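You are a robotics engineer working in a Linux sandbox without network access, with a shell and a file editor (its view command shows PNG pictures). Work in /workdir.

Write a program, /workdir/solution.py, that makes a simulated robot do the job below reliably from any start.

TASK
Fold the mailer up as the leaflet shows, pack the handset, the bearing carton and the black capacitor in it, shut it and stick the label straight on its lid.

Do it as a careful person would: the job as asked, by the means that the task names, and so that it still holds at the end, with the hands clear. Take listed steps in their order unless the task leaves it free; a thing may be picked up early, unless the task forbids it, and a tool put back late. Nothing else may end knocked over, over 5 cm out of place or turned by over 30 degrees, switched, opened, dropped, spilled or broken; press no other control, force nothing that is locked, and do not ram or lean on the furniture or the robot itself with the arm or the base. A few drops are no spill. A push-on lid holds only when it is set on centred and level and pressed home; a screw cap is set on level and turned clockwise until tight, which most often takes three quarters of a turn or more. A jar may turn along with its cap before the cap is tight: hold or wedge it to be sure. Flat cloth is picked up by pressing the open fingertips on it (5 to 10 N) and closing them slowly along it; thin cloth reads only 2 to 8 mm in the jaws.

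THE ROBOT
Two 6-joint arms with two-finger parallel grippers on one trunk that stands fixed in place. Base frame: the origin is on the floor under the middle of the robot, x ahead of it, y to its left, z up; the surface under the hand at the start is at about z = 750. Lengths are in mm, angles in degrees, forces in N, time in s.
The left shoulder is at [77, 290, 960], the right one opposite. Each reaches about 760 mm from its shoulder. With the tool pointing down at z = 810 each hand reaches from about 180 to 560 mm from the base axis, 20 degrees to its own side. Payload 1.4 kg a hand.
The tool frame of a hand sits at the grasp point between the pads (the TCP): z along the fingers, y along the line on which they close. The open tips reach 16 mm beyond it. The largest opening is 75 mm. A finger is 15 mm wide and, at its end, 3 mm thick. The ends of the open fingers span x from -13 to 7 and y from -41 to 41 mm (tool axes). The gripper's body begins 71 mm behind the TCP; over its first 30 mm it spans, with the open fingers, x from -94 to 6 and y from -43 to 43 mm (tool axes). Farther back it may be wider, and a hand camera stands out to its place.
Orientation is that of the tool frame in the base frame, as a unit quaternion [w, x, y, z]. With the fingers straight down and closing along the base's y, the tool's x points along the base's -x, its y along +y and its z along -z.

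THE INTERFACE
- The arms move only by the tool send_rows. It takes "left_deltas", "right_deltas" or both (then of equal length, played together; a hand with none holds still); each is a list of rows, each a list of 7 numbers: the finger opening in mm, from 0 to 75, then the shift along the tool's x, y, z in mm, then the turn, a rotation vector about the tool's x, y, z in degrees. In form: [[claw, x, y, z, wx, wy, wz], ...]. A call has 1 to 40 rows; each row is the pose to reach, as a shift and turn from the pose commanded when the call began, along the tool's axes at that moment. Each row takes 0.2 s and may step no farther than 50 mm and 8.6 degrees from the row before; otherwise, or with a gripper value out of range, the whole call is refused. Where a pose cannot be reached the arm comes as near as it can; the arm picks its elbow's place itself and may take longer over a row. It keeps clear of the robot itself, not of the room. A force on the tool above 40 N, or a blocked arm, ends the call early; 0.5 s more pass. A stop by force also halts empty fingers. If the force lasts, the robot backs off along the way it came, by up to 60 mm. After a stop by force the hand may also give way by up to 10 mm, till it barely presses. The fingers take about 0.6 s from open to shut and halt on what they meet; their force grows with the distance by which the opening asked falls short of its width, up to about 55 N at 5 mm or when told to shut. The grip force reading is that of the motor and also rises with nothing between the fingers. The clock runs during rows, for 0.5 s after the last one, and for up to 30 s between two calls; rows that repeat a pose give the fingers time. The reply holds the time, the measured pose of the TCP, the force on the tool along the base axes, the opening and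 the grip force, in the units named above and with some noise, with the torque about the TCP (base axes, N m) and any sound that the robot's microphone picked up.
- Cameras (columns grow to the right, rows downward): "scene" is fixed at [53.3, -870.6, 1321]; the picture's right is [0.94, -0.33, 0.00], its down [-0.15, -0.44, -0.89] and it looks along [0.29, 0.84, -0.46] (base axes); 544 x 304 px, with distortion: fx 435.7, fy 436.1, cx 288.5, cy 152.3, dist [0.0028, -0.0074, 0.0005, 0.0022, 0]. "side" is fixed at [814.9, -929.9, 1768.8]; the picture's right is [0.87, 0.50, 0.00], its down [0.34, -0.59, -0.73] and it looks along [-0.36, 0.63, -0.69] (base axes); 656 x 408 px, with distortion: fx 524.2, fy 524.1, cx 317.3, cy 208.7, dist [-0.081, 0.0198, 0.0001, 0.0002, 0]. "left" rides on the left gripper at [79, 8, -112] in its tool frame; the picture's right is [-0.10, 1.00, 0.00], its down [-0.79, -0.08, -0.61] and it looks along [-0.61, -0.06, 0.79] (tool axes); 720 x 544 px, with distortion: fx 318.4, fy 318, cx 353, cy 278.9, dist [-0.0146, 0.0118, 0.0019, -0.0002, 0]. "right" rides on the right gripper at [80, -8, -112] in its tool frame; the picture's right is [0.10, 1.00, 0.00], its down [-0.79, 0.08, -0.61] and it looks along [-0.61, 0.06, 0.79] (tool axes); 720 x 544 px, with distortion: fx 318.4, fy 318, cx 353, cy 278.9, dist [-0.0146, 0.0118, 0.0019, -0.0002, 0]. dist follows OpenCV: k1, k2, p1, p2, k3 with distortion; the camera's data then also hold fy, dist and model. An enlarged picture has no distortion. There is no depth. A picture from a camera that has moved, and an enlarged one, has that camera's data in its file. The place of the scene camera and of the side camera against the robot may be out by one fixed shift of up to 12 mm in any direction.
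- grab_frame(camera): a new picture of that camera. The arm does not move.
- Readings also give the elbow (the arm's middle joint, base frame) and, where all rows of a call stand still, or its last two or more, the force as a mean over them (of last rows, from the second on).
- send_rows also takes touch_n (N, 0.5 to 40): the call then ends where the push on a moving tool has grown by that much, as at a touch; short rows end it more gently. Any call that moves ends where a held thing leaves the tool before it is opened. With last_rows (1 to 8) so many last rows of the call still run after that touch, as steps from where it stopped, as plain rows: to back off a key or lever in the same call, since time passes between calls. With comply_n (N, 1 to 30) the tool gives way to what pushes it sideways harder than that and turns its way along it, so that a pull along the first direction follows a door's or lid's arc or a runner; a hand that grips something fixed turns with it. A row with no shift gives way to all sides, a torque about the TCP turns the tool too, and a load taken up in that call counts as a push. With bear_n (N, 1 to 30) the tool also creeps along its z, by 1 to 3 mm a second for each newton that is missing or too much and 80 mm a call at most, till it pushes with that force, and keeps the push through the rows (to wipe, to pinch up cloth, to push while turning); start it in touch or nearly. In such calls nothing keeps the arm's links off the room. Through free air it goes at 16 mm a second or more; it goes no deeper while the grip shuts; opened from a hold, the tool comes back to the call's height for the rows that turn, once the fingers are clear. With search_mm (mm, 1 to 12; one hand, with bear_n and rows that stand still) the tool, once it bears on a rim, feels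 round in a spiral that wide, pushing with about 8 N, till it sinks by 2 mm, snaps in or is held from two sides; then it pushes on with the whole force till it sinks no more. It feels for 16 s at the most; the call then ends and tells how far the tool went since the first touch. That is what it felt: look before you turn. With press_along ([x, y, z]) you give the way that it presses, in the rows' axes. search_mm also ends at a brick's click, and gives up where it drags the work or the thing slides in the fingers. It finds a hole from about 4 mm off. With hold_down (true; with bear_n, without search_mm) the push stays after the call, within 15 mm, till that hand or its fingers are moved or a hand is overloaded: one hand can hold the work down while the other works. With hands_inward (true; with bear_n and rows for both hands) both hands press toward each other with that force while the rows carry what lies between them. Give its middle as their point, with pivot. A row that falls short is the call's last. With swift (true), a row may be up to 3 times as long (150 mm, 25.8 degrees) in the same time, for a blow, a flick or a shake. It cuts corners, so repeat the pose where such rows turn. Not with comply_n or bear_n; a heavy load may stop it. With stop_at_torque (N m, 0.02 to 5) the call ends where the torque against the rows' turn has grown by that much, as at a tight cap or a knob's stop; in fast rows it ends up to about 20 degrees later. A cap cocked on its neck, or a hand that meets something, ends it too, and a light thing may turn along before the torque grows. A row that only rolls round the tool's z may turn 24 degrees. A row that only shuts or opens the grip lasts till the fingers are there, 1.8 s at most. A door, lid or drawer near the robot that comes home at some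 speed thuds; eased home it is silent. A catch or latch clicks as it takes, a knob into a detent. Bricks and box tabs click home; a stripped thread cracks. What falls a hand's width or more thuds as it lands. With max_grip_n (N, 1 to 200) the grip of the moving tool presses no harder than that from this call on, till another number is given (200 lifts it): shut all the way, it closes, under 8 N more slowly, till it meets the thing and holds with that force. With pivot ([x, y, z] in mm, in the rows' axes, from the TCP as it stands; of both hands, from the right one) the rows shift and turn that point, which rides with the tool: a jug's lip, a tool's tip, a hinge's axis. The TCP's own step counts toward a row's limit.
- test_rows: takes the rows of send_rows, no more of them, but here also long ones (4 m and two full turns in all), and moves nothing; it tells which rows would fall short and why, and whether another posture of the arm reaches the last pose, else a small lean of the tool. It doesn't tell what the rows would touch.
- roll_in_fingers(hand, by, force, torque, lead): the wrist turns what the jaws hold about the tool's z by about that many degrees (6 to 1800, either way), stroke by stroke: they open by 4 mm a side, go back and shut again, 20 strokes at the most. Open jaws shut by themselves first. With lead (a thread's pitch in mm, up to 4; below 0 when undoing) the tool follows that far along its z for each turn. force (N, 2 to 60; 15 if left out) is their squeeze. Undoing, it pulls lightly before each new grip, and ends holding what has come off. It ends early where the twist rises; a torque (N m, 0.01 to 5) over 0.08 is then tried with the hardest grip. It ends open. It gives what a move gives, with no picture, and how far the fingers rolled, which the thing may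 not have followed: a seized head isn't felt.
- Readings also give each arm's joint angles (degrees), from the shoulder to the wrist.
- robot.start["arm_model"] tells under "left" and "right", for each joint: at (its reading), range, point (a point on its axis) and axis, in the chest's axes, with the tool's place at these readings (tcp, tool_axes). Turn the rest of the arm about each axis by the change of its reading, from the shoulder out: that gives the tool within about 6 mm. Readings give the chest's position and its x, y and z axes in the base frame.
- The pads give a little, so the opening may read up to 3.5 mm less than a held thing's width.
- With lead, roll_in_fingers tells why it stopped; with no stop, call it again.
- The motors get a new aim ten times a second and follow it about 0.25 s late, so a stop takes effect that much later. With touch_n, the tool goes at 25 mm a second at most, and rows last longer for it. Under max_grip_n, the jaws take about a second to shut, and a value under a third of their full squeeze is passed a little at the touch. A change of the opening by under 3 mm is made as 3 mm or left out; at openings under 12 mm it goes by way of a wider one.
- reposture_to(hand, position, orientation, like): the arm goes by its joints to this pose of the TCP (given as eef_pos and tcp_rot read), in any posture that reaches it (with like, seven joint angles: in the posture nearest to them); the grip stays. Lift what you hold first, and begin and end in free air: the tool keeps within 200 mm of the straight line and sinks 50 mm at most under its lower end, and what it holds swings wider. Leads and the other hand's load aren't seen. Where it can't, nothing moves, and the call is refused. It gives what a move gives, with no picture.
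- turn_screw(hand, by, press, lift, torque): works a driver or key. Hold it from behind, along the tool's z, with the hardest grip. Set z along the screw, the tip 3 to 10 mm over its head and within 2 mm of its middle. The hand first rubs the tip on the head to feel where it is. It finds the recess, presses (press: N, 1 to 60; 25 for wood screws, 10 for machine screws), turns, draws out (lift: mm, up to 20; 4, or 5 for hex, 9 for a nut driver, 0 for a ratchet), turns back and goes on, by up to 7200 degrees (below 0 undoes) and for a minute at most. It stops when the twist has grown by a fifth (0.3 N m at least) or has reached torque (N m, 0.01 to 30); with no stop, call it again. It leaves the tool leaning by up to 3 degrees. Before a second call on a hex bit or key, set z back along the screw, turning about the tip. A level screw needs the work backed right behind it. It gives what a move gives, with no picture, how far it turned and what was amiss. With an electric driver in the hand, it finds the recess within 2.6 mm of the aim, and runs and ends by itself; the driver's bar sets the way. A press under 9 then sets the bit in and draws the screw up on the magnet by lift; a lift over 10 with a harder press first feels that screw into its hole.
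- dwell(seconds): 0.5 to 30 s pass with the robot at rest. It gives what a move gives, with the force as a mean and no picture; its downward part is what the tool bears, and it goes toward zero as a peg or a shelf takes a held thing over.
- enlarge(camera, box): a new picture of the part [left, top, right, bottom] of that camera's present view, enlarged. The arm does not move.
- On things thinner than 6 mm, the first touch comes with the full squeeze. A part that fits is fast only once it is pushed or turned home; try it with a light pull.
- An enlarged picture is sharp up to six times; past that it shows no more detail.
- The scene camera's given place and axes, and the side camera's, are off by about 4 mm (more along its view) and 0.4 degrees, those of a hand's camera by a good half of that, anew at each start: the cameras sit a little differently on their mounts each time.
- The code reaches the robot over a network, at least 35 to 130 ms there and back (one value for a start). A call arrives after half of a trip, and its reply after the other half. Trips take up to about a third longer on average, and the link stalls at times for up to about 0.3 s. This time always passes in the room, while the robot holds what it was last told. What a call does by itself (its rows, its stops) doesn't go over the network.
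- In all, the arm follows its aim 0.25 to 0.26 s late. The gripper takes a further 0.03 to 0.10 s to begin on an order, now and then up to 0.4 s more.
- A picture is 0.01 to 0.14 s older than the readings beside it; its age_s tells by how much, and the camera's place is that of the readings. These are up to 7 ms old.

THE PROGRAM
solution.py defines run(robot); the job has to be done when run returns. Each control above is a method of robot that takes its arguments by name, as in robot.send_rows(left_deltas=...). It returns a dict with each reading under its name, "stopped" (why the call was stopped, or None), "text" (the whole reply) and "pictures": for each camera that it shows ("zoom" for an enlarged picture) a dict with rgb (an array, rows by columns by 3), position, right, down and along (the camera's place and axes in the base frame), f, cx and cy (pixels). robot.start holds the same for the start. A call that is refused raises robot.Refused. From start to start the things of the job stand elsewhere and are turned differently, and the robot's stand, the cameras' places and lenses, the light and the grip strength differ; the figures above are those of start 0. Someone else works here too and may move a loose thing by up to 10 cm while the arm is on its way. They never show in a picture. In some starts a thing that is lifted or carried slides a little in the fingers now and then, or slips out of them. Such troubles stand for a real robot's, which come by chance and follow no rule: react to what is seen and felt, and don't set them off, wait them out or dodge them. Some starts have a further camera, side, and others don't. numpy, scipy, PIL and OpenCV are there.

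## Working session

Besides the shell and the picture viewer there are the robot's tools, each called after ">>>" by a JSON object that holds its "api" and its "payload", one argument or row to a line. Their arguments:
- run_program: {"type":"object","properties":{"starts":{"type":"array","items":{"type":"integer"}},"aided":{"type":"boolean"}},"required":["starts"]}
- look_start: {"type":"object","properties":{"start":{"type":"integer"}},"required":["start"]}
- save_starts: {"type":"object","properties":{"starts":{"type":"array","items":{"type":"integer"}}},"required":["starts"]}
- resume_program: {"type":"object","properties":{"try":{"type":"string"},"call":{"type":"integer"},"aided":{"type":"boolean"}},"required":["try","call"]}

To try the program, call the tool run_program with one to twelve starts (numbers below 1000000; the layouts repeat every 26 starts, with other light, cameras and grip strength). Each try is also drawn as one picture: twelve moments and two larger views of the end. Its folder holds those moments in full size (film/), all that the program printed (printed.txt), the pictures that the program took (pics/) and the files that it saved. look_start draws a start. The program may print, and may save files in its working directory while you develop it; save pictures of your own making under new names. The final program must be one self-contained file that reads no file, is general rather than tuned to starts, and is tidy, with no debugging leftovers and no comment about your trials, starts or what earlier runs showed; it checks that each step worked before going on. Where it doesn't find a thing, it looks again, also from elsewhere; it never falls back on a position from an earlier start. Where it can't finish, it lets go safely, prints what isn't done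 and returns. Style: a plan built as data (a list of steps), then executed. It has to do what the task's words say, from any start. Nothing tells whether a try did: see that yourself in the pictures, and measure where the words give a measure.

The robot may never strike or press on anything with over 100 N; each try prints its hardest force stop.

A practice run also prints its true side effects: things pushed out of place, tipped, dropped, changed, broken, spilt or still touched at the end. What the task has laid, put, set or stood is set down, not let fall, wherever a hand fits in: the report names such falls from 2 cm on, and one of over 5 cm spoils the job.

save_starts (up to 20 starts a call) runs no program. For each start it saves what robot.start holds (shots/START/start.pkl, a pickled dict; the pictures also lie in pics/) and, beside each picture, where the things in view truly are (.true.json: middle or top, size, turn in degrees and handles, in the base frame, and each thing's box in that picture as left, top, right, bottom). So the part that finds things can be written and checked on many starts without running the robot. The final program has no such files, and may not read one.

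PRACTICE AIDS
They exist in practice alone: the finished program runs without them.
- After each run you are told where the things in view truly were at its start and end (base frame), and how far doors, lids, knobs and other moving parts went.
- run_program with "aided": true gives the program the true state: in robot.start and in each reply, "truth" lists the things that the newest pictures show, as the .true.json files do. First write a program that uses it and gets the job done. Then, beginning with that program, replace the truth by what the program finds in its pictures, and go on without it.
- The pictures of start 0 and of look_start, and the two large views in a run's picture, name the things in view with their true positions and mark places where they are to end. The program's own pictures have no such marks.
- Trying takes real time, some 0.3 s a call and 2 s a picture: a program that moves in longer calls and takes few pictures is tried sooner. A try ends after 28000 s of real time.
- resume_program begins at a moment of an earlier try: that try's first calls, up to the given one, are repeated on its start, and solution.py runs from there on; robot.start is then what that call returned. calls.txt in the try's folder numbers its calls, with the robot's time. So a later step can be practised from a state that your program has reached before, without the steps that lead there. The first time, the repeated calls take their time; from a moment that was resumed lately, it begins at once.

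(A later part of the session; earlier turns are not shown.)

>>> {"api": "run_program", "payload": {
  "starts": [300,303,306,309,313,317,320,323],
  "aided": true
}}

```text
start 300: the program ran to its end; ended at 1452 s after 1676 calls; force stops 0; side effects: none; picture: runs/087_start300/film.png
truly, at the start (base frame, mm): mailer middle [437.0, 10.0, 763.0], turned -90.0 degrees; handset middle [478.0, 259.0, 770.0], turned -87.0 degrees; mailer inside top [441.0, 10.0, 764.0], turned -90.0 degrees; bearing carton middle [455.0, 382.0, 770.0], turned 51.0 degrees; black capacitor middle [354.0, 382.0, 771.0], turned 125.0 degrees; label middle [477.0, -310.0, 837.0], turned -90.0 degrees; mailer right front ear middle [352.0, -98.0, 763.0], turned to -0.0 degrees (shut 90.0, open 0.0); mailer front wall middle [350.0, 10.0, 763.0], turned to 0.0 degrees (shut 90.0, open 0.0); mailer left front ear middle [352.0, 118.0, 763.0], turned to -0.0 degrees (shut 90.0, open 0.0); mailer left inner wall middle [437.0, 193.0, 763.0], turned to -0.0 degrees (shut 90.0, open 0.0); mailer left wall top middle [437.0, 160.0, 763.0], turned to -0.0 degrees (shut 90.0, open 0.0); mailer left outer wall middle [437.0, 127.0, 763.0], turned to 0.0 degrees (shut 90.0, open 0.0); mailer right outer wall middle [437.0, -107.0, 763.0], turned to 0.0 degrees (shut 90.0, open 0.0); mailer right wall top middle [437.0, -140.0, 763.0], turned to -0.0 degrees (shut 90.0, open 0.0); mailer right inner wall middle [437.0, -173.0, 763.0], turned to -0.0 degrees (shut 90.0, open 0.0); mailer left back ear middle [522.0, 118.0, 763.0], turned to 0.0 degrees (shut 90.0, open 0.0)
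truly, at the end (base frame, mm): mailer middle [336.0, 37.0, 763.0], turned -23.0 degrees; handset middle [332.0, 39.0, 772.0], turned -24.0 degrees; mailer inside top [337.0, 41.0, 764.0], turned -23.0 degrees; bearing carton middle [377.0, 20.0, 772.0], turned 164.0 degrees; black capacitor middle [292.0, 55.0, 773.0], turned -119.0 degrees; label middle [477.0, -310.0, 837.0], turned -90.0 degrees; label feeder middle [510.0, -310.0, 799.0], turned -90.0 degrees; mailer left lid wing middle [251.0, 89.0, 862.0], turned to 29.1 degrees (shut 90.0, open 0.0); mailer left back ear middle [272.0, 99.0, 793.0], turned to 91.8 degrees (shut 90.0, open 0.0); mailer lid middle [345.0, 60.0, 868.0], turned to 41.3 degrees (shut 90.0, open 0.0); mailer back wall middle [358.0, 90.0, 794.0], turned to 87.3 degrees (shut 90.0, open 0.0); mailer left wall top middle [216.0, 87.0, 810.0], turned to 41.4 degrees (shut 90.0, open 0.0); mailer left inner wall middle [243.0, 76.0, 820.0], turned to 78.0 degrees (shut 90.0, open 0.0); mailer left outer wall middle [236.0, 79.0, 785.0], turned to 45.5 degrees (shut 90.0, open 0.0); mailer tuck flap middle [321.0, 4.0, 903.0], turned to 66.5 degrees (shut 90.0, open 0.0); mailer left front ear middle [246.0, 40.0, 793.0], turned to 90.3 degrees (shut 90.0, open 0.0)
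truly, parts that move: mailer right front ear turns from 90 (shut) to 0 (open) degrees: -0 at the start, -0.9 to 150.9 on the way, 89.5 at the end; mailer front wall turns from 90 (shut) to 0 (open) degrees: 0 at the start, -6.1 to 144.6 on the way, 88.6 at the end; mailer left front ear turns from 90 (shut) to 0 (open) degrees: -0 at the start, -7.6 to 152.3 on the way, 90.3 at the end; mailer left inner wall turns from 90 (shut) to 0 (open) degrees: -0 at the start, -0 to 116.4 on the way, 78 at the end; mailer left wall top turns from 90 (shut) to 0 (open) degrees: -0 at the start, -0 to 78.6 on the way, 41.4 at the end; mailer left outer wall turns from 90 (shut) to 0 (open) degrees: 0 at the start, -0.3 to 90.4 on the way, 45.5 at the end; mailer right outer wall turns from 90 (shut) to 0 (open) degrees: 0 at the start, 0 to 90.6 on the way, 89.6 at the end; mailer right wall top turns from 90 (shut) to 0 (open) degrees: -0 at the start, -0 to 87.8 on the way, 86.6 at the end
Trying to fold the left ears in and roll the left wall over them: the tabs do not click into the floor
Trying to fold the left ears in and roll the left wall over them: the tabs do not click into the floor
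Trying to fold the right ears in and roll the right wall over them: the right hand has no room for its work
Trying to fold the right ears in and roll the right wall over them: the right hand has no room for its work
Trying to fold the right ears in and roll the right wall over them: the right hand has no room for its work
Trying to shut the lid: the left hand is held up by something
Trying to shut the lid: the left hand is held up by something
Trying to shut the lid: the left hand is held up by something
Trying to shut the lid: the lid does not follow the left hand
Trying to shut the lid: the left hand is held up by something
Not done: shut the lid; peel the label off its feeder; stick the label on the lid; leave the lid shut.
   label-lid [-289.  -266.1  -31. ] yaw 23 tilt 0

start 303: the program ran to its end; ended at 1054 s after 1210 calls; force stops 0; side effects: none; picture: runs/087_start303/film.png
truly, at the start (base frame, mm): mailer middle [387.0, 10.0, 763.0], turned -90.0 degrees; handset middle [431.0, 287.0, 770.0], turned 3.0 degrees; mailer inside top [391.0, 10.0, 764.0], turned -90.0 degrees; bearing carton middle [259.0, 199.0, 770.0], turned -111.0 degrees; black capacitor middle [473.0, 187.0, 771.0], turned -180.0 degrees; label middle [427.0, -310.0, 837.0], turned -90.0 degrees; mailer right front ear middle [302.0, -98.0, 763.0], turned to -0.0 degrees (shut 90.0, open 0.0); mailer front wall middle [300.0, 10.0, 763.0], turned to 0.0 degrees (shut 90.0, open 0.0); mailer left inner wall middle [387.0, 193.0, 763.0], turned to -0.0 degrees (shut 90.0, open 0.0); mailer left wall top middle [387.0, 160.0, 763.0], turned to -0.0 degrees (shut 90.0, open 0.0); mailer left front ear middle [302.0, 118.0, 763.0], turned to -0.0 degrees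 (shut 90.0, open 0.0); mailer right outer wall middle [387.0, -107.0, 763.0], turned to 0.0 degrees (shut 90.0, open 0.0); mailer left outer wall middle [387.0, 127.0, 763.0], turned to 0.0 degrees (shut 90.0, open 0.0); mailer right wall top middle [387.0, -140.0, 763.0], turned to -0.0 degrees (shut 90.0, open 0.0); mailer right inner wall middle [387.0, -173.0, 763.0], turned to -0.0 degrees (shut 90.0, open 0.0); mailer left back ear middle [472.0, 118.0, 763.0], turned to 0.0 degrees (shut 90.0, open 0.0)
truly, at the end (base frame, mm): mailer middle [419.0, 8.0, 763.0], turned -89.0 degrees; handset middle [421.0, 12.0, 772.0], turned 92.0 degrees; mailer inside top [423.0, 8.0, 764.0], turned -89.0 degrees; bearing carton middle [416.0, -38.0, 772.0], turned -81.0 degrees; black capacitor middle [410.0, 57.0, 773.0], turned 175.0 degrees; label middle [418.0, -13.0, 824.0], turned -90.0 degrees; label feeder middle [460.0, -310.0, 799.0], turned -90.0 degrees; mailer left wall top middle [418.0, 91.0, 825.0], turned to 87.8 degrees (shut 90.0, open 0.0); mailer right wall top middle [420.0, -76.0, 825.0], turned to 88.0 degrees (shut 90.0, open 0.0); mailer left front ear middle [386.0, 91.0, 793.0], turned to 89.5 degrees (shut 90.0, open 0.0); mailer right front ear middle [389.0, -77.0, 793.0], turned to 89.5 degrees (shut 90.0, open 0.0); mailer left outer wall middle [418.0, 94.0, 794.0], turned to 89.6 degrees (shut 90.0, open 0.0); mailer left inner wall middle [418.0, 88.0, 795.0], turned to 91.6 degrees (shut 90.0, open 0.0); mailer right outer wall middle [420.0, -79.0, 794.0], turned to 89.6 degrees (shut 90.0, open 0.0); mailer left lid wing middle [418.0, 85.0, 800.0], turned to 89.7 degrees (shut 90.0, open 0.0); mailer right inner wall middle [420.0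, -74.0, 795.0], turned to 91.8 degrees (shut 90.0, open 0.0)
truly, parts that move: mailer right front ear turns from 90 (shut) to 0 (open) degrees: -0 at the start, -0.9 to 151.7 on the way, 89.5 at the end; mailer front wall turns from 90 (shut) to 0 (open) degrees: 0 at the start, -5.6 to 143.1 on the way, 89.4 at the end; mailer left inner wall turns from 90 (shut) to 0 (open) degrees: -0 at the start, -0 to 102.8 on the way, 91.6 at the end; mailer left wall top turns from 90 (shut) to 0 (open) degrees: -0 at the start, -0 to 103.2 on the way, 87.8 at the end; mailer left front ear turns from 90 (shut) to 0 (open) degrees: -0 at the start, -6.3 to 155.4 on the way, 89.5 at the end; mailer right outer wall turns from 90 (shut) to 0 (open) degrees: 0 at the start, 0 to 90.4 on the way, 89.6 at the end; mailer left outer wall turns from 90 (shut) to 0 (open) degrees: 0 at the start, -0.4 to 90.4 on the way, 89.6 at the end; mailer right wall top turns from 90 (shut) to 0 (open) degrees: -0 at the start, -0 to 103.4 on the way, 88 at the end
The mailer is folded, packed, shut and labelled.

start 306: the program ran to its end; ended at 271 s after 325 calls; force stops 0; side effects: none; picture: runs/087_start306/film.png
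truly, at the start (base frame, mm): mailer middle [396.0, -135.0, 763.0], turned -63.0 degrees; handset middle [462.0, 212.0, 770.0], turned 5.0 degrees; mailer inside top [400.0, -133.0, 764.0], turned -63.0 degrees; bearing carton middle [319.0, 127.0, 770.0], turned 109.0 degrees; black capacitor middle [275.0, 238.0, 771.0], turned 3.0 degrees; label middle [427.0, -460.0, 837.0], turned -90.0 degrees; mailer left inner wall middle [313.0, 28.0, 763.0], turned to -0.0 degrees (shut 90.0, open 0.0); mailer left wall top middle [328.0, -1.0, 763.0], turned to -0.0 degrees (shut 90.0, open 0.0); mailer front wall middle [319.0, -174.0, 763.0], turned to 0.0 degrees (shut 90.0, open 0.0); mailer left outer wall middle [343.0, -31.0, 763.0], turned to 0.0 degrees (shut 90.0, open 0.0); mailer left back ear middle [423.0, 0.0, 763.0], turned to 0.0 degrees (shut 90.0, open 0.0); mailer left front ear middle [271.0, -77.0, 763.0], turned to -0.0 degrees (shut 90.0, open 0.0); mailer right front ear middle [369.0, -270.0, 763.0], turned to -0.0 degrees (shut 90.0, open 0.0); mailer left lid wing middle [506.0, 33.0, 763.0], turned to 0.0 degrees (shut 90.0, open 0.0); mailer right outer wall middle [449.0, -239.0, 763.0], turned to 0.0 degrees (shut 90.0, open 0.0); mailer right wall top middle [464.0, -269.0, 763.0], turned to -0.0 degrees (shut 90.0, open 0.0)
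truly, at the end (base frame, mm): mailer middle [344.0, -140.0, 763.0], turned -101.0 degrees; handset middle [536.0, 235.0, 770.0], turned 0.0 degrees; mailer inside top [348.0, -141.0, 764.0], turned -101.0 degrees; bearing carton middle [319.0, 127.0, 770.0], turned 109.0 degrees; black capacitor middle [275.0, 238.0, 771.0], turned 3.0 degrees; label middle [427.0, -460.0, 837.0], turned -90.0 degrees; label feeder middle [460.0, -460.0, 799.0], turned -90.0 degrees; mailer right inner wall middle [311.0, -320.0, 764.0], turned to -0.0 degrees (shut 90.0, open 0.0); mailer right wall top middle [317.0, -288.0, 763.0], turned to 0.0 degrees (shut 90.0, open 0.0); mailer right outer wall middle [323.0, -255.0, 763.0], turned to 0.4 degrees (shut 90.0, open 0.0); mailer right back ear middle [408.0, -262.0, 763.0], turned to 0.0 degrees (shut 90.0, open 0.0); mailer right front ear middle [240.0, -231.0, 763.0], turned to 0.0 degrees (shut 90.0, open 0.0); mailer right lid wing middle [497.0, -271.0, 763.0], turned to 0.0 degrees (shut 90.0, open 0.0); mailer back wall middle [430.0, -156.0, 763.0], turned to -0.0 degrees (shut 90.0, open 0.0); mailer front wall middle [259.0, -124.0, 763.0], turned to 0.0 degrees (shut 90.0, open 0.0); mailer lid middle [514.0, -172.0, 763.0], turned to 0.0 degrees (shut 90.0, open 0.0)
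truly, parts that move: mailer left inner wall turns from 90 (shut) to 0 (open) degrees: -0 at the start, -0 to -0 on the way, 0 at the end; mailer left wall top turns from 90 (shut) to 0 (open) degrees: -0 at the start, -0 to -0 on the way, 0 at the end; mailer front wall turns from 90 (shut) to 0 (open) degrees: 0 at the start, 0 to 0 on the way, 0 at the end; mailer left outer wall turns from 90 (shut) to 0 (open) degrees: 0 at the start, 0 to 0 on the way, 0 at the end; mailer left back ear turns from 90 (shut) to 0 (open) degrees: 0 at the start, 0 to 0 on the way, -0 at the end; mailer left front ear turns from 90 (shut) to 0 (open) degrees: -0 at the start, -0 to -0 on the way, 0 at the end; mailer right front ear turns from 90 (shut) to 0 (open) degrees: -0 at the start, -0 to -0 on the way, 0 at the end; mailer left lid wing turns from 90 (shut) to 0 (open) degrees: 0 at the start, 0 to 0 on the way, 0 at the end
Trying to lift the lid off the board: the mailer is not where it should be
Trying to lift the lid off the board: the mailer is not where it should be
Trying to lift the lid off the board: the mailer is not where it should be
Trying to lift the lid off the board: the mailer is not where it should be
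Trying to lift the lid off the board: the mailer is not where it should be
Not done: lift the lid off the board; fold the back wall up; fold the front wall up; fold the left ears in and roll the left wall over them; let the b
   label-lid [ -30.4 -299.3   74. ] yaw 11 tilt 0

start 309: the program ran to its end; ended at 184 s after 195 calls; force stops 0; side effects: none; picture: runs/087_start309/film.png
truly, at the start (base frame, mm): mailer middle [460.0, -66.0, 763.0], turned -25.0 degrees; handset middle [388.0, 289.0, 770.0], turned 39.0 degrees; mailer inside top [462.0, -62.0, 764.0], turned -25.0 degrees; bearing carton middle [275.0, 390.0, 770.0], turned -13.0 degrees; black capacitor middle [477.0, 346.0, 771.0], turned 121.0 degrees; label middle [427.0, -310.0, 837.0], turned -90.0 degrees; label feeder middle [460.0, -310.0, 799.0], turned -90.0 degrees; mailer left lid wing middle [442.0, 135.0, 763.0], turned to 0.0 degrees (shut 90.0, open 0.0); mailer left back ear middle [398.0, 57.0, 763.0], turned to 0.0 degrees (shut 90.0, open 0.0); mailer left inner wall middle [294.0, 11.0, 763.0], turned to -0.0 degrees (shut 90.0, open 0.0); mailer left wall top middle [324.0, -2.0, 763.0], turned to -0.0 degrees (shut 90.0, open 0.0); mailer left outer wall middle [354.0, -16.0, 763.0], turned to 0.0 degrees (shut 90.0, open 0.0); mailer tuck flap middle [568.0, 166.0, 763.0], turned to -0.0 degrees (shut 90.0, open 0.0); mailer lid middle [533.0, 91.0, 763.0], turned to -0.0 degrees (shut 90.0, open 0.0); mailer front wall middle [423.0, -144.0, 763.0], turned to 0.0 degrees (shut 90.0, open 0.0); packing board middle [469.0, 10.0, 756.0], turned -90.0 degrees
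truly, at the end (base frame, mm): mailer middle [460.0, -66.0, 763.0], turned -25.0 degrees; handset middle [388.0, 289.0, 770.0], turned 39.0 degrees; mailer inside top [462.0, -62.0, 764.0], turned -25.0 degrees; bearing carton middle [275.0, 390.0, 770.0], turned -13.0 degrees; black capacitor middle [477.0, 346.0, 771.0], turned 121.0 degrees; label middle [427.0, -310.0, 837.0], turned -90.0 degrees; label feeder middle [460.0, -310.0, 799.0], turned -90.0 degrees; mailer front wall middle [423.0, -144.0, 763.0], turned to 0.0 degrees (shut 90.0, open 0.0); mailer right front ear middle [522.0, -189.0, 763.0], turned to -0.0 degrees (shut 90.0, open 0.0); mailer left lid wing middle [442.0, 135.0, 763.0], turned to 0.0 degrees (shut 90.0, open 0.0); mailer left front ear middle [326.0, -98.0, 763.0], turned to -0.0 degrees (shut 90.0, open 0.0); mailer tuck flap middle [568.0, 166.0, 763.0], turned to -0.0 degrees (shut 90.0, open 0.0); new armature middle [519.0, -710.0, 828.0], turned -90.0 degrees; running capacitor middle [414.0, -320.0, 585.0], turned -90.0 degrees; mailer left back ear middle [398.0, 57.0, 763.0], turned to 0.0 degrees (shut 90.0, open 0.0); wooden armature block middle [519.0, -710.0, 762.0], turned -90.0 degrees
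truly, parts that move: mailer left lid wing turns from 90 (shut) to 0 (open) degrees: 0 at the start, 0 to 0 on the way, 0 at the end; mailer left back ear turns from 90 (shut) to 0 (open) degrees: 0 at the start, 0 to 0 on the way, 0 at the end; mailer left inner wall turns from 90 (shut) to 0 (open) degrees: -0 at the start, -0 to -0 on the way, -0 at the end; mailer left wall top turns from 90 (shut) to 0 (open) degrees: -0 at the start, -0 to -0 on the way, -0 at the end; mailer left outer wall turns from 90 (shut) to 0 (open) degrees: 0 at the start, 0 to 0 on the way, 0 at the end; mailer tuck flap turns from 90 (shut) to 0 (open) degrees: -0 at the start, -0 to -0 on the way, -0 at the end; mailer lid turns from 90 (shut) to 0 (open) degrees: -0 at the start, -0 to -0 on the way, -0 at the end; mailer front wall turns from 90 (shut) to 0 (open) degrees: 0 at the start, 0 to 0 on the way, 0 at the end
Trying to lift the lid off the board: the mailer is not where it should be
Trying to lift the lid off the board: the mailer is not where it should be
Trying to lift the lid off the board: the mailer is not where it should be
Trying to lift the lid off the board: the mailer is not where it should be
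Trying to lift the lid off the board: the mailer is not where it should be
Not done: lift the lid off the board; fold the back wall up; fold the front wall up; fold the left ears in and roll the left wall over them; let the b

start 313: the program ran to its end; ended at 1056 s after 1244 calls; force stops 0; side effects: none; picture: runs/087_start313/film.png
truly, at the start (base frame, mm): mailer middle [387.0, -48.0, 763.0], turned -90.0 degrees; handset middle [478.0, 202.0, 770.0], turned -55.0 degrees; mailer inside top [391.0, -48.0, 764.0], turned -90.0 degrees; bearing carton middle [275.0, 178.0, 770.0], turned 119.0 degrees; black capacitor middle [408.0, 296.0, 771.0], turned 101.0 degrees; label middle [427.0, -368.0, 837.0], turned -90.0 degrees; mailer right front ear middle [301.0, -156.0, 763.0], turned to -0.0 degrees (shut 90.0, open 0.0); mailer right outer wall middle [387.0, -165.0, 763.0], turned to 0.0 degrees (shut 90.0, open 0.0); mailer front wall middle [300.0, -48.0, 763.0], turned to 0.0 degrees (shut 90.0, open 0.0); mailer right wall top middle [387.0, -198.0, 763.0], turned to -0.0 degrees (shut 90.0, open 0.0); mailer right inner wall middle [387.0, -231.0, 763.0], turned to -0.0 degrees (shut 90.0, open 0.0); mailer right back ear middle [472.0, -156.0, 763.0], turned to 0.0 degrees (shut 90.0, open 0.0); mailer back wall middle [474.0, -48.0, 763.0], turned to -0.0 degrees (shut 90.0, open 0.0); packing board middle [469.0, -48.0, 756.0], turned -90.0 degrees; mailer left front ear middle [301.0, 60.0, 763.0], turned to -0.0 degrees (shut 90.0, open 0.0); mailer left outer wall middle [386.0, 69.0, 763.0], turned to 0.0 degrees (shut 90.0, open 0.0)
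truly, at the end (base frame, mm): mailer middle [435.0, 17.0, 763.0], turned -89.0 degrees; handset middle [440.0, 19.0, 772.0], turned -89.0 degrees; mailer inside top [439.0, 17.0, 764.0], turned -89.0 degrees; bearing carton middle [439.0, -31.0, 772.0], turned -170.0 degrees; black capacitor middle [429.0, 60.0, 773.0], turned 175.0 degrees; label middle [433.0, -4.0, 824.0], turned -89.0 degrees; label feeder middle [460.0, -368.0, 799.0], turned -90.0 degrees; mailer left wall top middle [433.0, 101.0, 825.0], turned to 87.6 degrees (shut 90.0, open 0.0); mailer left front ear middle [401.0, 100.0, 793.0], turned to 89.5 degrees (shut 90.0, open 0.0); mailer left outer wall middle [433.0, 103.0, 794.0], turned to 89.6 degrees (shut 90.0, open 0.0); mailer left inner wall middle [433.0, 98.0, 795.0], turned to 91.7 degrees (shut 90.0, open 0.0); mailer left lid wing middle [432.0, 94.0, 800.0], turned to 90.8 degrees (shut 90.0, open 0.0); mailer left back ear middle [463.0, 101.0, 792.0], turned to 89.5 degrees (shut 90.0, open 0.0); mailer right wall top middle [436.0, -67.0, 825.0], turned to 88.1 degrees (shut 90.0, open 0.0); mailer right front ear middle [405.0, -67.0, 793.0], turned to 89.5 degrees (shut 90.0, open 0.0); mailer right outer wall middle [436.0, -69.0, 794.0], turned to 89.6 degrees (shut 90.0, open 0.0)
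truly, parts that move: mailer right front ear turns from 90 (shut) to 0 (open) degrees: -0 at the start, -1 to 153.8 on the way, 89.5 at the end; mailer right outer wall turns from 90 (shut) to 0 (open) degrees: 0 at the start, 0 to 90.4 on the way, 89.6 at the end; mailer front wall turns from 90 (shut) to 0 (open) degrees: 0 at the start, -5.6 to 142.8 on the way, 89.2 at the end; mailer right wall top turns from 90 (shut) to 0 (open) degrees: -0 at the start, -0 to 102.6 on the way, 88.1 at the end; mailer right inner wall turns from 90 (shut) to 0 (open) degrees: -0 at the start, -0 to 106.5 on the way, 91.7 at the end; mailer right back ear turns from 90 (shut) to 0 (open) degrees: 0 at the start, -1.2 to 156 on the way, 89.5 at the end; mailer back wall turns from 90 (shut) to 0 (open) degrees: -0 at the start, -0 to 126.8 on the way, 91.2 at the end; mailer left front ear turns from 90 (shut) to 0 (open) degrees: -0 at the start, -5.8 to 153 on the way, 89.5 at the end
Trying to clear the space: stopped in row 1 (left hand): the held thing left the tool; the commanded pose is now the measured one
The mailer is folded, packed, shut and labelled.

start 317: the program ran to its end; ended at 1065 s after 1254 calls; force stops 0; side effects: none; picture: runs/087_start317/film.png
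truly, at the start (base frame, mm): mailer middle [387.0, -90.0, 763.0], turned -90.0 degrees; handset middle [264.0, 234.0, 770.0], turned -167.0 degrees; mailer inside top [391.0, -90.0, 764.0], turned -90.0 degrees; bearing carton middle [278.0, 113.0, 770.0], turned 102.0 degrees; black capacitor middle [389.0, 249.0, 771.0], turned 103.0 degrees; label middle [427.0, -410.0, 837.0], turned -90.0 degrees; mailer front wall middle [300.0, -90.0, 763.0], turned to 0.0 degrees (shut 90.0, open 0.0); mailer right front ear middle [302.0, -198.0, 763.0], turned to -0.0 degrees (shut 90.0, open 0.0); mailer left inner wall middle [387.0, 93.0, 763.0], turned to -0.0 degrees (shut 90.0, open 0.0); mailer right outer wall middle [387.0, -207.0, 763.0], turned to 0.0 degrees (shut 90.0, open 0.0); mailer left wall top middle [387.0, 60.0, 763.0], turned to -0.0 degrees (shut 90.0, open 0.0); mailer left front ear middle [302.0, 18.0, 763.0], turned to -0.0 degrees (shut 90.0, open 0.0); mailer right wall top middle [387.0, -240.0, 763.0], turned to -0.0 degrees (shut 90.0, open 0.0); mailer left outer wall middle [387.0, 27.0, 763.0], turned to 0.0 degrees (shut 90.0, open 0.0); mailer back wall middle [474.0, -90.0, 763.0], turned to -0.0 degrees (shut 90.0, open 0.0); mailer right inner wall middle [387.0, -273.0, 763.0], turned to -0.0 degrees (shut 90.0, open 0.0)
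truly, at the end (base frame, mm): mailer middle [412.0, -21.0, 763.0], turned -87.0 degrees; handset middle [403.0, -15.0, 772.0], turned -87.0 degrees; mailer inside top [416.0, -20.0, 764.0], turned -87.0 degrees; bearing carton middle [411.0, -69.0, 772.0], turned -172.0 degrees; black capacitor middle [406.0, 29.0, 773.0], turned -180.0 degrees; label middle [407.0, -46.0, 824.0], turned -88.0 degrees; label feeder middle [460.0, -410.0, 799.0], turned -90.0 degrees; mailer right wall top middle [416.0, -104.0, 825.0], turned to 88.0 degrees (shut 90.0, open 0.0); mailer right front ear middle [385.0, -106.0, 793.0], turned to 89.5 degrees (shut 90.0, open 0.0); mailer right outer wall middle [416.0, -107.0, 794.0], turned to 89.6 degrees (shut 90.0, open 0.0); mailer right inner wall middle [416.0, -102.0, 795.0], turned to 91.8 degrees (shut 90.0, open 0.0); mailer right lid wing middle [416.0, -99.0, 800.0], turned to 88.6 degrees (shut 90.0, open 0.0); mailer left wall top middle [408.0, 63.0, 825.0], turned to 88.2 degrees (shut 90.0, open 0.0); mailer right back ear middle [447.0, -103.0, 792.0], turned to 89.5 degrees (shut 90.0, open 0.0); mailer left front ear middle [377.0, 61.0, 793.0], turned to 89.5 degrees (shut 90.0, open 0.0); mailer left outer wall middle [408.0, 65.0, 794.0], turned to 89.6 degrees (shut 90.0, open 0.0)
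truly, parts that move: mailer front wall turns from 90 (shut) to 0 (open) degrees: 0 at the start, -5.3 to 142.9 on the way, 89.3 at the end; mailer right front ear turns from 90 (shut) to 0 (open) degrees: -0 at the start, -0.9 to 153.3 on the way, 89.5 at the end; mailer left inner wall turns from 90 (shut) to 0 (open) degrees: -0 at the start, -0 to 108.4 on the way, 91.1 at the end; mailer right outer wall turns from 90 (shut) to 0 (open) degrees: 0 at the start, 0 to 90.4 on the way, 89.6 at the end; mailer left wall top turns from 90 (shut) to 0 (open) degrees: -0 at the start, -0 to 100.7 on the way, 88.2 at the end; mailer left front ear turns from 90 (shut) to 0 (open) degrees: -0 at the start, -6 to 153.3 on the way, 89.5 at the end; mailer right wall top turns from 90 (shut) to 0 (open) degrees: -0 at the start, -0 to 101.5 on the way, 88 at the end; mailer left outer wall turns from 90 (shut) to 0 (open) degrees: 0 at the start, -0.4 to 90.4 on the way, 89.6 at the end
Trying to pack the handset: the item does not get down to its place
The mailer is folded, packed, shut and labelled.

start 320: the program ran to its end; ended at 1055 s after 1191 calls; force stops 0; side effects: none; picture: runs/087_start320/film.png
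truly, at the start (base frame, mm): mailer middle [437.0, -40.0, 763.0], turned -90.0 degrees; handset middle [471.0, 241.0, 770.0], turned -63.0 degrees; mailer inside top [441.0, -40.0, 764.0], turned -90.0 degrees; bearing carton middle [366.0, 227.0, 770.0], turned -124.0 degrees; black capacitor middle [369.0, 316.0, 771.0], turned -37.0 degrees; label middle [477.0, -360.0, 837.0], turned -90.0 degrees; mailer left front ear middle [352.0, 68.0, 763.0], turned to -0.0 degrees (shut 90.0, open 0.0); label feeder middle [510.0, -360.0, 799.0], turned -90.0 degrees; mailer left inner wall middle [437.0, 143.0, 763.0], turned to -0.0 degrees (shut 90.0, open 0.0); mailer left wall top middle [437.0, 110.0, 763.0], turned to -0.0 degrees (shut 90.0, open 0.0); mailer left outer wall middle [437.0, 77.0, 763.0], turned to 0.0 degrees (shut 90.0, open 0.0); mailer right inner wall middle [437.0, -223.0, 763.0], turned to -0.0 degrees (shut 90.0, open 0.0); mailer front wall middle [350.0, -40.0, 763.0], turned to 0.0 degrees (shut 90.0, open 0.0); mailer right wall top middle [437.0, -190.0, 763.0], turned to -0.0 degrees (shut 90.0, open 0.0); mailer right front ear middle [352.0, -148.0, 763.0], turned to -0.0 degrees (shut 90.0, open 0.0); mailer left back ear middle [522.0, 68.0, 763.0], turned to 0.0 degrees (shut 90.0, open 0.0)
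truly, at the end (base frame, mm): mailer middle [431.0, 26.0, 763.0], turned -90.0 degrees; handset middle [435.0, 28.0, 772.0], turned -90.0 degrees; mailer inside top [435.0, 26.0, 764.0], turned -90.0 degrees; bearing carton middle [427.0, -20.0, 772.0], turned -174.0 degrees; black capacitor middle [434.0, 72.0, 773.0], turned -7.0 degrees; label middle [432.0, 5.0, 824.0], turned -91.0 degrees; label feeder middle [510.0, -360.0, 799.0], turned -90.0 degrees; mailer left wall top middle [431.0, 109.0, 825.0], turned to 87.8 degrees (shut 90.0, open 0.0); mailer left front ear middle [399.0, 109.0, 793.0], turned to 89.5 degrees (shut 90.0, open 0.0); mailer left outer wall middle [431.0, 112.0, 794.0], turned to 89.6 degrees (shut 90.0, open 0.0); mailer left inner wall middle [431.0, 106.0, 795.0], turned to 91.6 degrees (shut 90.0, open 0.0); mailer left lid wing middle [431.0, 102.0, 800.0], turned to 92.9 degrees (shut 90.0, open 0.0); mailer left back ear middle [461.0, 109.0, 792.0], turned to 89.5 degrees (shut 90.0, open 0.0); mailer right wall top middle [432.0, -58.0, 825.0], turned to 88.1 degrees (shut 90.0, open 0.0); mailer right front ear middle [400.0, -58.0, 793.0], turned to 89.5 degrees (shut 90.0, open 0.0); mailer right outer wall middle [432.0, -60.0, 794.0], turned to 89.6 degrees (shut 90.0, open 0.0)
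truly, parts that move: mailer left front ear turns from 90 (shut) to 0 (open) degrees: -0 at the start, -4.8 to 153.2 on the way, 89.5 at the end; mailer left inner wall turns from 90 (shut) to 0 (open) degrees: -0 at the start, -0 to 103.2 on the way, 91.6 at the end; mailer left wall top turns from 90 (shut) to 0 (open) degrees: -0 at the start, -0 to 102.9 on the way, 87.8 at the end; mailer left outer wall turns from 90 (shut) to 0 (open) degrees: 0 at the start, -0.1 to 90.4 on the way, 89.6 at the end; mailer right inner wall turns from 90 (shut) to 0 (open) degrees: -0 at the start, -0 to 102.2 on the way, 91.7 at the end; mailer front wall turns from 90 (shut) to 0 (open) degrees: 0 at the start, -7.2 to 141.8 on the way, 89.4 at the end; mailer right wall top turns from 90 (shut) to 0 (open) degrees: -0 at the start, -0 to 100.8 on the way, 88.1 at the end; mailer right front ear turns from 90 (shut) to 0 (open) degrees: -0 at the start, -1.9 to 155.9 on the way, 89.5 at the end
The mailer is folded, packed, shut and labelled.

start 323: the program ran to its end; ended at 226 s after 279 calls; force stops 0; side effects: none; picture: runs/087_start323/film.png
truly, at the start (base frame, mm): mailer middle [337.0, 60.0, 763.0], turned -90.0 degrees; handset middle [429.0, 310.0, 770.0], turned -55.0 degrees; mailer inside top [341.0, 60.0, 764.0], turned -90.0 degrees; bearing carton middle [250.0, 394.0, 770.0], turned -24.0 degrees; black capacitor middle [382.0, 426.0, 771.0], turned 103.0 degrees; label middle [377.0, -260.0, 837.0], turned -90.0 degrees; mailer right front ear middle [252.0, -48.0, 763.0], turned to -0.0 degrees (shut 90.0, open 0.0); mailer front wall middle [250.0, 60.0, 763.0], turned to 0.0 degrees (shut 90.0, open 0.0); mailer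 right outer wall middle [337.0, -57.0, 763.0], turned to 0.0 degrees (shut 90.0, open 0.0); mailer right wall top middle [337.0, -90.0, 763.0], turned to -0.0 degrees (shut 90.0, open 0.0); mailer right inner wall middle [337.0, -123.0, 763.0], turned to -0.0 degrees (shut 90.0, open 0.0); mailer left inner wall middle [337.0, 243.0, 763.0], turned to -0.0 degrees (shut 90.0, open 0.0); mailer right back ear middle [422.0, -48.0, 763.0], turned to 0.0 degrees (shut 90.0, open 0.0); mailer back wall middle [424.0, 60.0, 763.0], turned to -0.0 degrees (shut 90.0, open 0.0); packing board middle [419.0, 60.0, 756.0], turned -90.0 degrees; mailer left front ear middle [252.0, 168.0, 763.0], turned to -0.0 degrees (shut 90.0, open 0.0)
truly, at the end (base frame, mm): mailer middle [298.0, 60.0, 763.0], turned -101.0 degrees; handset middle [455.0, 356.0, 770.0], turned 0.0 degrees; mailer inside top [302.0, 60.0, 764.0], turned -101.0 degrees; bearing carton middle [250.0, 394.0, 770.0], turned -24.0 degrees; black capacitor middle [382.0, 426.0, 771.0], turned 103.0 degrees; label middle [377.0, -260.0, 837.0], turned -90.0 degrees; label feeder middle [410.0, -260.0, 799.0], turned -90.0 degrees; mailer left inner wall middle [332.0, 240.0, 763.0], turned to 0.0 degrees (shut 90.0, open 0.0); mailer left wall top middle [326.0, 208.0, 763.0], turned to -0.0 degrees (shut 90.0, open 0.0); mailer left outer wall middle [320.0, 175.0, 763.0], turned to 0.0 degrees (shut 90.0, open 0.0); mailer left front ear middle [234.0, 183.0, 763.0], turned to 0.0 degrees (shut 90.0, open 0.0); mailer left back ear middle [402.0, 151.0, 763.0], turned to 0.0 degrees (shut 90.0, open 0.0); new armature middle [469.0, -660.0, 828.0], turned -90.0 degrees; mailer right inner wall middle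 [263.0, -119.0, 763.0], turned to 0.0 degrees (shut 90.0, open 0.0); wooden armature block middle [469.0, -660.0, 762.0], turned -90.0 degrees; mailer left lid wing middle [488.0, 127.0, 763.0], turned to 0.0 degrees (shut 90.0, open 0.0)
truly, parts that move: mailer right front ear turns from 90 (shut) to 0 (open) degrees: -0 at the start, -0 to -0 on the way, 0 at the end; mailer front wall turns from 90 (shut) to 0 (open) degrees: 0 at the start, 0 to 0 on the way, 0 at the end; mailer right outer wall turns from 90 (shut) to 0 (open) degrees: 0 at the start, 0 to 0 on the way, 0 at the end; mailer right wall top turns from 90 (shut) to 0 (open) degrees: -0 at the start, -0 to -0 on the way, 0 at the end; mailer right inner wall turns from 90 (shut) to 0 (open) degrees: -0 at the start, -0 to -0 on the way, 0 at the end; mailer left inner wall turns from 90 (shut) to 0 (open) degrees: -0 at the start, -0 to -0 on the way, 0 at the end; mailer right back ear turns from 90 (shut) to 0 (open) degrees: 0 at the start, 0 to 0 on the way, 0 at the end; mailer back wall turns from 90 (shut) to 0 (open) degrees: -0 at the start, -0 to -0 on the way, -0 at the end
Trying to lift the lid off the board: the mailer is not where it should be
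Trying to lift the lid off the board: right hand would fall short: row 15 (row 15: the arm would meet the robot's body; short by 5.0 mm and 1.0 degree
Trying to lift the lid off the board: the mailer is not where it should be
Trying to lift the lid off the board: right hand would fall short: row 15 (row 15: the arm would meet the robot's body; short by 5.0 mm and 1.0 degree
Trying to lift the lid off the board: the mailer is not where it should be
Not done: lift the lid off the board; fold the back wall up; fold the front wall up; fold the left ears in and roll the left wall over them; let the b
```

```bash
cd /workdir && cp sol_bak_083/solution.final solution.py && for s in 306 309 323; do echo "=========== $s"; cut -c1-260 runs/087_start$s/detail.txt | head -60; done
```

```text
=========== 306
== 0 find_mailer  (call 0)
== 1 calibrate_arms  (call 0)
   [51 t53 real 51 cpu 4] M [ 387.  -134.1  762.8] yaw 26.7 (true [ 387.  -134.1  763. ] 27 tilt 0) 
== 2 survey  (call 51)
   [67 t68 real 21 cpu 4] M [ 387.  -134.1  762.8] yaw 26.7 (true [ 387.  -134.1  763. ] 27 tilt 0) 
== 3 clear_space  (call 67)
   [88 t84 gripped] M [ 387.  -134.1  762.8] yaw 26.7 (true [ 387.  -134.1  763. ] 27 tilt 0) 
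   [88 ] l tip(m) [214.3 278.3   3.8] miss [1.2 0.5 1.4] F [-2.5  0.7  1.6] w 35.5
   MOVED 90 handset [461. 212. 771.] -> [460. 212. 801.] yaw 5.0 tilt 0
   MOVED 92 handset [460. 212. 801.] -> [538. 235. 804.] yaw 0.0 tilt 1
   MOVED 96 handset [536. 235. 794.] -> [537. 235. 771.] yaw 0.0 tilt 0
   [97 t89 set down] M [ 387.  -134.1  762.8] yaw 26.7 (true [ 387.  -134.1  763. ] 27 tilt 0) 
   [97 ] l tip(m) [293.8 266.4   4.3] miss [ 0.2 -0.9 -2.1] F [1.3 0.3 2.5] w 35.5
   [104 t95 real 29 cpu 2] M [ 387.  -134.1  762.8] yaw 26.7 (true [ 387.  -134.1  763. ] 27 tilt 0) 
== 4 slide_to_edge  (call 104)
   MOVED 124 mailer [ 396. -135.  763.] -> [ 370. -158.  763.] yaw -87.0 tilt 0
   MOVED 158 mailer [ 367. -159.  763.] -> [ 347. -143.  763.] yaw -99.0 tilt 0
   [172 t157 real 93 cpu 6] M [ 335.5 -139.4  762.8] yaw -10.7 (true [ 335.  -138.9  763. ] -11 tilt 0) 
== 5 clear_space  (call 172)
== 6 tip_blank  (call 172)
FAILED Trouble('the mailer is not where it should be') ['tip_blank:1847', 'come_down:1469', 'approach:1184', 'look:1238']
   [180 ] l tip(m) [ 86.1 146.3 174.3] miss [-1.3 -2.3 -3. ] F [-1.9  0.9 -0.5] w 0.0
   [180 ] r tip(m) [-110.3  -76.1   27.8] miss [3.  3.5 2.6] F [1.  0.4 0.4] w 0.0
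   [183 t169 fail] M [ 335.5 -139.4  762.8] yaw -10.7 (true [ 335.  -138.9  763. ] -11 tilt 0) 
Trying to lift the lid off the board: the mailer is not where it should be
   [201 t179 recovered] M [ 335.  -139.3  762.7] yaw -10.7 (true [ 335.  -138.9  763. ] -11 tilt 0) 
== 4 slide_to_edge  (call 201)
== 5 clear_space  (call 201)
== 6 tip_blank  (call 201)
FAILED Trouble('the mailer is not where it should be') ['tip_blank:1847', 'come_down:1469', 'approach:1184', 'look:1238']
   [209 ] l tip(m) [ 84.8 144.4 172.2] miss [ 0.4 -0.8 -1.1] F [-2.7  1.4  0.5] w 0.0
   [209 ] r tip(m) [-110.7  -72.8   29.5] miss [2.8 0.2 0.4] F [0.2 0.1 1. ] w 0.0
   [212 t190 fail] M [ 335.  -139.3  762.7] yaw -10.7 (true [ 335.  -138.9  763. ] -11 tilt 0) 
Trying to lift the lid off the board: the mailer is not where it should be
   [230 t199 recovered] M [ 335.1 -139.5  762.7] yaw -10.7 (true [ 335.  -138.9  763. ] -11 tilt 0) 
== 4 slide_to_edge  (call 230)
== 5 clear_space  (call 230)
== 6 tip_blank  (call 230)
FAILED Trouble('the mailer is not where it should be') ['tip_blank:1847', 'come_down:1469', 'approach:1184', 'look:1238']
   [238 ] l tip(m) [ 85.4 146.1 172.5] miss [-0.6 -2.4 -1.3] F [-3.3  0.3 -0.8] w 0.0
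   [238 ] r tip(m) [-108.3  -73.9   29.4] miss [0.6 1.8 0.5] F [-0.6 -1.   0.6] w 0.0
   [241 t210 fail] M [ 335.1 -139.5  762.7] yaw -10.7 (true [ 335.  -138.9  763. ] -11 tilt 0) 
Trying to lift the lid off the board: the mailer is not where it should be
   [259 t220 recovered] M [ 335.2 -139.7  762.7] yaw -10.7 (true [ 335.  -138.9  763. ] -11 tilt 0) 
== 4 slide_to_edge  (call 259)
== 5 clear_space  (call 259)
== 6 tip_blank  (call 259)
FAILED Trouble('the mailer is not where it should be') ['tip_blank:1847', 'come_down:1469', 'approach:1184', 'look:1238']
   [267 ] l tip(m) [ 85.  144.6 171.9] miss [ 0.1 -0.9 -0.7] F [ 1.1 -0.8 -0.1] w 0.0
   [267 ] r tip(m) [-109.4  -75.2   28.9] miss [1.9 2.8 1. ] F [1.  0.1 0.3] w 0.0
   [270 t231 fail] M [ 335.2 -139.7  762.7] yaw -10.7 (true [ 335.  -138.9  763. ] -11 tilt 0) 
Trying to lift the lid off the board: the mailer is not where it should be
   [288 t241 recovered] M [ 335.1 -139.3  762.7] yaw -10.7 (true [ 335.  -138.9  763. ] -11 tilt 0) 
== 4 slide_to_edge  (call 288)
== 5 clear_space  (call 288)
== 6 tip_blank  (call 288)
FAILED Trouble('the mailer is not where it should be') ['tip_blank:1847', 'come_down:1469', 'approach:1184', 'look:1238']
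   [296 ] l tip(m) [ 86.8 144.3 173.9] miss [-1.6 -0.3 -2.7] F [-3.4  0.3 -0.1] w 0.0
   [296 ] r tip(m) [-107.8  -74.8   28.6] miss [0.2 2.8 1.3] F [0.9 0.6 0.4] w 0.0
   [299 t252 fail] M [ 335.1 -139.3  762.7] yaw -10.7 (true [ 335.  -138.9  763. ] -11 tilt 0) 
=========== 309
== 0 find_mailer  (call 0)
== 1 calibrate_arms  (call 0)
   [51 t53 real 51 cpu 4] M [454.  -63.7 762.8] yaw 64.7 (true [454.  -63.7 763. ] 65 tilt 0) 
== 2 survey  (call 51)
   [67 t67 real 16 cpu 4] M [454.  -63.7 762.8] yaw 64.7 (true [454.  -63.7 763. ] 65 tilt 0) 
== 3 clear_space  (call 67)
== 4 slide_to_edge  (call 67)
FAILED Trouble('the mailer is not where it should be') ['slide_to_edge:1820', 'come_down:1469', 'approach:1184', 'look:1238']
   [72 ] l tip(m) [88.7 -1.4 34.3] miss [-2.1 -0.9 -3.6] F [-5.1  0.8  0.2] w 0.0
   [72 ] r tip(m) [-356.6  -29.6  187.2] miss [ 1.4 -1.2  0. ] F [1.4 0.1 0.5] w 75.2
   [75 t75 fail] M [454.  -63.7 762.8] yaw 64.7 (true [454.  -63.7 763. ] 65 tilt 0) 
Trying to lift the lid off the board: the mailer is not where it should be
   [91 t87 recovered] M [454.5 -62.9 762.9] yaw 64.8 (true [454.  -63.7 763. ] 65 tilt 0) 
== 4 slide_to_edge  (call 91)
FAILED Trouble('the mailer is not where it should be') ['slide_to_edge:1820', 'come_down:1469', 'approach:1184', 'look:1238']
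   [96 ] l tip(m) [88.1 -0.9 32.6] miss [-1.4 -0.6 -1.8] F [-1.4 -0.4 -0.3] w 0.0
   [96 ] r tip(m) [-358.   -29.1  186.9] miss [ 1.3 -0.6  0.3] F [ 0.5 -0.6  0.4] w 75.2
   [99 t97 fail] M [454.5 -62.9 762.9] yaw 64.8 (true [454.  -63.7 763. ] 65 tilt 0) 
Trying to lift the lid off the board: the mailer is not where it should be
   [115 t109 recovered] M [453.8 -62.7 762.8] yaw 64.8 (true [454.  -63.7 763. ] 65 tilt 0) 
== 4 slide_to_edge  (call 115)
FAILED Trouble('the mailer is not where it should be') ['slide_to_edge:1820', 'come_down:1469', 'approach:1184', 'look:1238']
   [120 ] l tip(m) [87.2  2.3 33.8] miss [ 1.9 -1.1 -3. ] F [-4.   2.1  0.2] w 0.0
   [120 ] r tip(m) [-356.8  -30.1  186. ] miss [ 0.4 -1.6  1. ] F [1.8 0.  1. ] w 75.2
   [123 t118 fail] M [453.8 -62.7 762.8] yaw 64.8 (true [454.  -63.7 763. ] 65 tilt 0) 
Trying to lift the lid off the board: the mailer is not where it should be
   [139 t130 recovered] M [453.7 -63.1 762.8] yaw 64.8 (true [454.  -63.7 763. ] 65 tilt 0) 
== 4 slide_to_edge  (call 139)
FAILED Trouble('the mailer is not where it should be') ['slide_to_edge:1820', 'come_down:1469', 'approach:1184', 'look:1238']
   [144 ] l tip(m) [88.9 -0.5 33.7] miss [-1.4 -1.5 -2.8] F [-5.3  1.9  0.1] w 0.0
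   [144 ] r tip(m) [-357.6  -32.   187.6] miss [-0.7  0.3 -0.6] F [ 1.8 -0.1  1. ] w 75.2
   [147 t140 fail] M [453.7 -63.1 762.8] yaw 64.8 (true [454.  -63.7 763. ] 65 tilt 0) 
Trying to lift the lid off the board: the mailer is not where it should be
   [163 t152 recovered] M [454.  -62.6 762.8] yaw 64.8 (true [454.  -63.7 763. ] 65 tilt 0) 
== 4 slide_to_edge  (call 163)
FAILED Trouble('the mailer is not where it should be') ['slide_to_edge:1820', 'come_down:1469', 'approach:1184', 'look:1238']
   [168 ] l tip(m) [88.6 -1.1 32. ] miss [-1.8 -0.9 -1.2] F [-5.2  1.7  0.8] w 0.0
   [168 ] r tip(m) [-357.3  -30.5  186.4] miss [ 0.1 -1.   0.6] F [2.  0.2 0.7] w 75.2
   [171 t161 fail] M [454.  -62.6 762.8] yaw 64.8 (true [454.  -63.7 763. ] 65 tilt 0) 
Trying to lift the lid off the board: the mailer is not where it should be
   [187 t174 recovered] M [453.7 -62.9 762.8] yaw 64.8 (true [454.  -63.7 763. ] 65 tilt 0) 
Not done: lift the lid off the board; fold the back wall up; fold the front wall up; fold the left ears in and roll the left wall over them; let the box go; fold the right ears in and roll the right wall over them; draw the box to where it is packed; pack the 
   [195 t184 end] M [453.7 -62.9 762.8] yaw 64.8 (true [454.  -63.7 763. ] 65 tilt 0) 
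=========== 323
== 0 find_mailer  (call 0)
== 1 calibrate_arms  (call 0)
   [51 t56 real 53 cpu 4] M [332.5  58.4 762.8] yaw -0.3 (true [332.5  58.4 763. ] -0 tilt 0) 
== 2 survey  (call 51)
   [67 t70 real 17 cpu 4] M [332.5  58.4 762.8] yaw -0.3 (true [332.5  58.4 763. ] -0 tilt 0) 
== 3 clear_space  (call 67)
   [88 t85 gripped] M [332.5  58.4 762.8] yaw -0.3 (true [332.5  58.4 763. ] -0 tilt 0) 
   [88 ] l tip(m) [ 92.3 253.4   4.9] miss [ 0.8 -0.6  0.3] F [0.3 0.2 0.7] w 35.6
   MOVED 90 handset [428. 311. 771.] -> [429. 312. 800.] yaw -55.0 tilt 0
   MOVED 92 handset [429. 312. 800.] -> [456. 356. 803.] yaw 0.0 tilt 0
   MOVED 96 handset [456. 356. 794.] -> [456. 356. 771.] yaw 0.0 tilt 0
   [97 t92 set down] M [332.5  58.4 762.8] yaw -0.3 (true [332.5  58.4 763. ] -0 tilt 0) 
   [97 ] l tip(m) [119.8 298.6   5.2] miss [ 1.  -1.3 -3. ] F [-1.2 -0.3  3.2] w 35.6
   [104 t97 real 27 cpu 2] M [332.5  58.4 762.8] yaw -0.3 (true [332.5  58.4 763. ] -0 tilt 0) 
== 4 slide_to_edge  (call 104)
   MOVED 122 mailer [337.  60. 763.] -> [306.  60. 763.] yaw -99.0 tilt 0
   [136 t127 real 48 cpu 3] M [293.   59.1 762.8] yaw -11.2 (true [293.5  58.6 763. ] -11 tilt 0) 
== 5 clear_space  (call 136)
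== 6 tip_blank  (call 136)
FAILED Trouble('the mailer is not where it should be') ['tip_blank:1847', 'come_down:1469', 'approach:1184', 'look:1238']
   [144 ] l tip(m) [ 86.6 123.2 185.1] miss [ 0.5 -0.4  1.4] F [-3.1  0.3 -1. ] w 0.0
   [144 ] r tip(m) [-107.2  -70.3   29.2] miss [-1.1 -1.6 -0.1] F [1.1 0.4 0.4] w 0.0
   [147 t139 fail] M [293.   59.1 762.8] yaw -11.2 (true [293.5  58.6 763. ] -11 tilt 0) 
Trying to lift the lid off the board: the mailer is not where it should be
   [165 t149 recovered] M [292.9  59.2 762.8] yaw -11.2 (true [293.5  58.6 763. ] -11 tilt 0) 
== 4 slide_to_edge  (call 165)
== 5 clear_space  (call 165)
== 6 tip_blank  (call 165)
   VERDICT 170 right hand would fall short: row 15 (row 15: the arm would meet the robot's body; short by 5.0 mm and 1.0 degrees; no clear posture reaches the last pose from here)
   VERDICT 171 right hand would fall short: row 15 (row 15: the arm would meet the robot's body; short by 5.0 mm and 1.0 degrees; no clear posture reaches the last pose from here)
   VERDICT 172 right hand would fall short: row 15 (row 15: the arm would meet the robot's body; short by 5.0 mm and 1.0 degrees; no clear posture reaches the last pose from here)
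FAILED OutOfReach("right hand would fall short: row 15 (row 15: the arm would meet the robot's body; short by 5.0 mm and 1.0 degrees; no clear posture reaches the last pose from here)") ['tip_blank:1847', 'come_down:1469', 'approach:1181', 'travel:1163', 'driv
   [172 ] l tip(m) [ 85.3 122.4 185.7] miss [2.  0.1 0.7] F [-3.9 -0.7 -1.4] w 0.0
   [172 ] r tip(m) [ 125.8 -442.7  186.8] miss [-2.5  0.5  1.4] F [ 1.6 -0.3  0.3] w 13.9
   [175 t156 fail] M [292.9  59.2 762.8] yaw -11.2 (true [293.5  58.6 763. ] -11 tilt 0) 
Trying to lift the lid off the board: right hand would fall short: row 15 (row 15: the arm would meet the robot's body; short by 5.0 mm and 1.0 degrees; no clear posture reaches the last pose from here)
   [189 t163 recovered] M [292.7  59.1 762.8] yaw -11.2 (true [293.5  58.6 763. ] -11 tilt 0) 
== 4 slide_to_edge  (call 189)
== 5 clear_space  (call 189)
== 6 tip_blank  (call 189)
FAILED Trouble('the mailer is not where it should be') ['tip_blank:1847', 'come_down:1469', 'approach:1184', 'look:1238']
   [197 ] l tip(m) [ 86.3 122.9 186.4] miss [ 0.7 -0.2 -0.1] F [-2.3  0.2 -1. ] w 0.0
   [197 ] r tip(m) [-108.5  -69.9   29.9] miss [ 0.  -2.3 -0.9] F [-2.3 -2.5  0.8] w 0.0
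   [200 t174 fail] M [292.7  59.1 762.8] yaw -11.2 (true [293.5  58.6 763. ] -11 tilt 0) 
Trying to lift the lid off the board: the mailer is not where it should be
   [218 t183 recovered] M [293.1  59.  762.8] yaw -11.3 (true [293.5  58.6 763. ] -11 tilt 0) 
== 4 slide_to_edge  (call 218)
== 5 clear_space  (call 218)
== 6 tip_blank  (call 218)
   VERDICT 223 right hand would fall short: row 15 (row 15: the arm would meet the robot's body; short by 5.0 mm and 1.0 degrees; no clear posture reaches the last pose from here)
   VERDICT 224 right hand would fall short: row 15 (row 15: the arm would meet the robot's body; short by 5.0 mm and 1.0 degrees; no clear posture reaches the last pose from here)
   VERDICT 225 right hand would fall short: row 15 (row 15: the arm would meet the robot's body; short by 5.0 mm and 1.0 degrees; no clear posture reaches the last pose from here)
FAILED OutOfReach("right hand would fall short: row 15 (row 15: the arm would meet the robot's body; short by 5.0 mm and 1.0 degrees; no clear posture reaches the last pose from here)") ['tip_blank:1847', 'come_down:1469', 'approach:1181', 'travel:1163', 'driv
   [225 ] l tip(m) [ 86.8 122.5 185.9] miss [0.4 0.2 0.6] F [ 0.8 -1.1 -0.3] w 0.0
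   [225 ] r tip(m) [ 125.3 -443.5  185.9] miss [-2.   1.3  2.1] F [1.6 0.7 0.5] w 13.9
   [228 t190 fail] M [293.1  59.  762.8] yaw -11.3 (true [293.5  58.6 763. ] -11 tilt 0) 
Trying to lift the lid off the board: right hand would fall short: row 15 (row 15: the arm would meet the robot's body; short by 5.0 mm and 1.0 degrees; no clear posture reaches the last pose from here)
   [242 t198 recovered] M [292.6  59.1 762.8] yaw -11.2 (true [293.5  58.6 763. ] -11 tilt 0) 
== 4 slide_to_edge  (call 242)
== 5 clear_space  (call 242)
```

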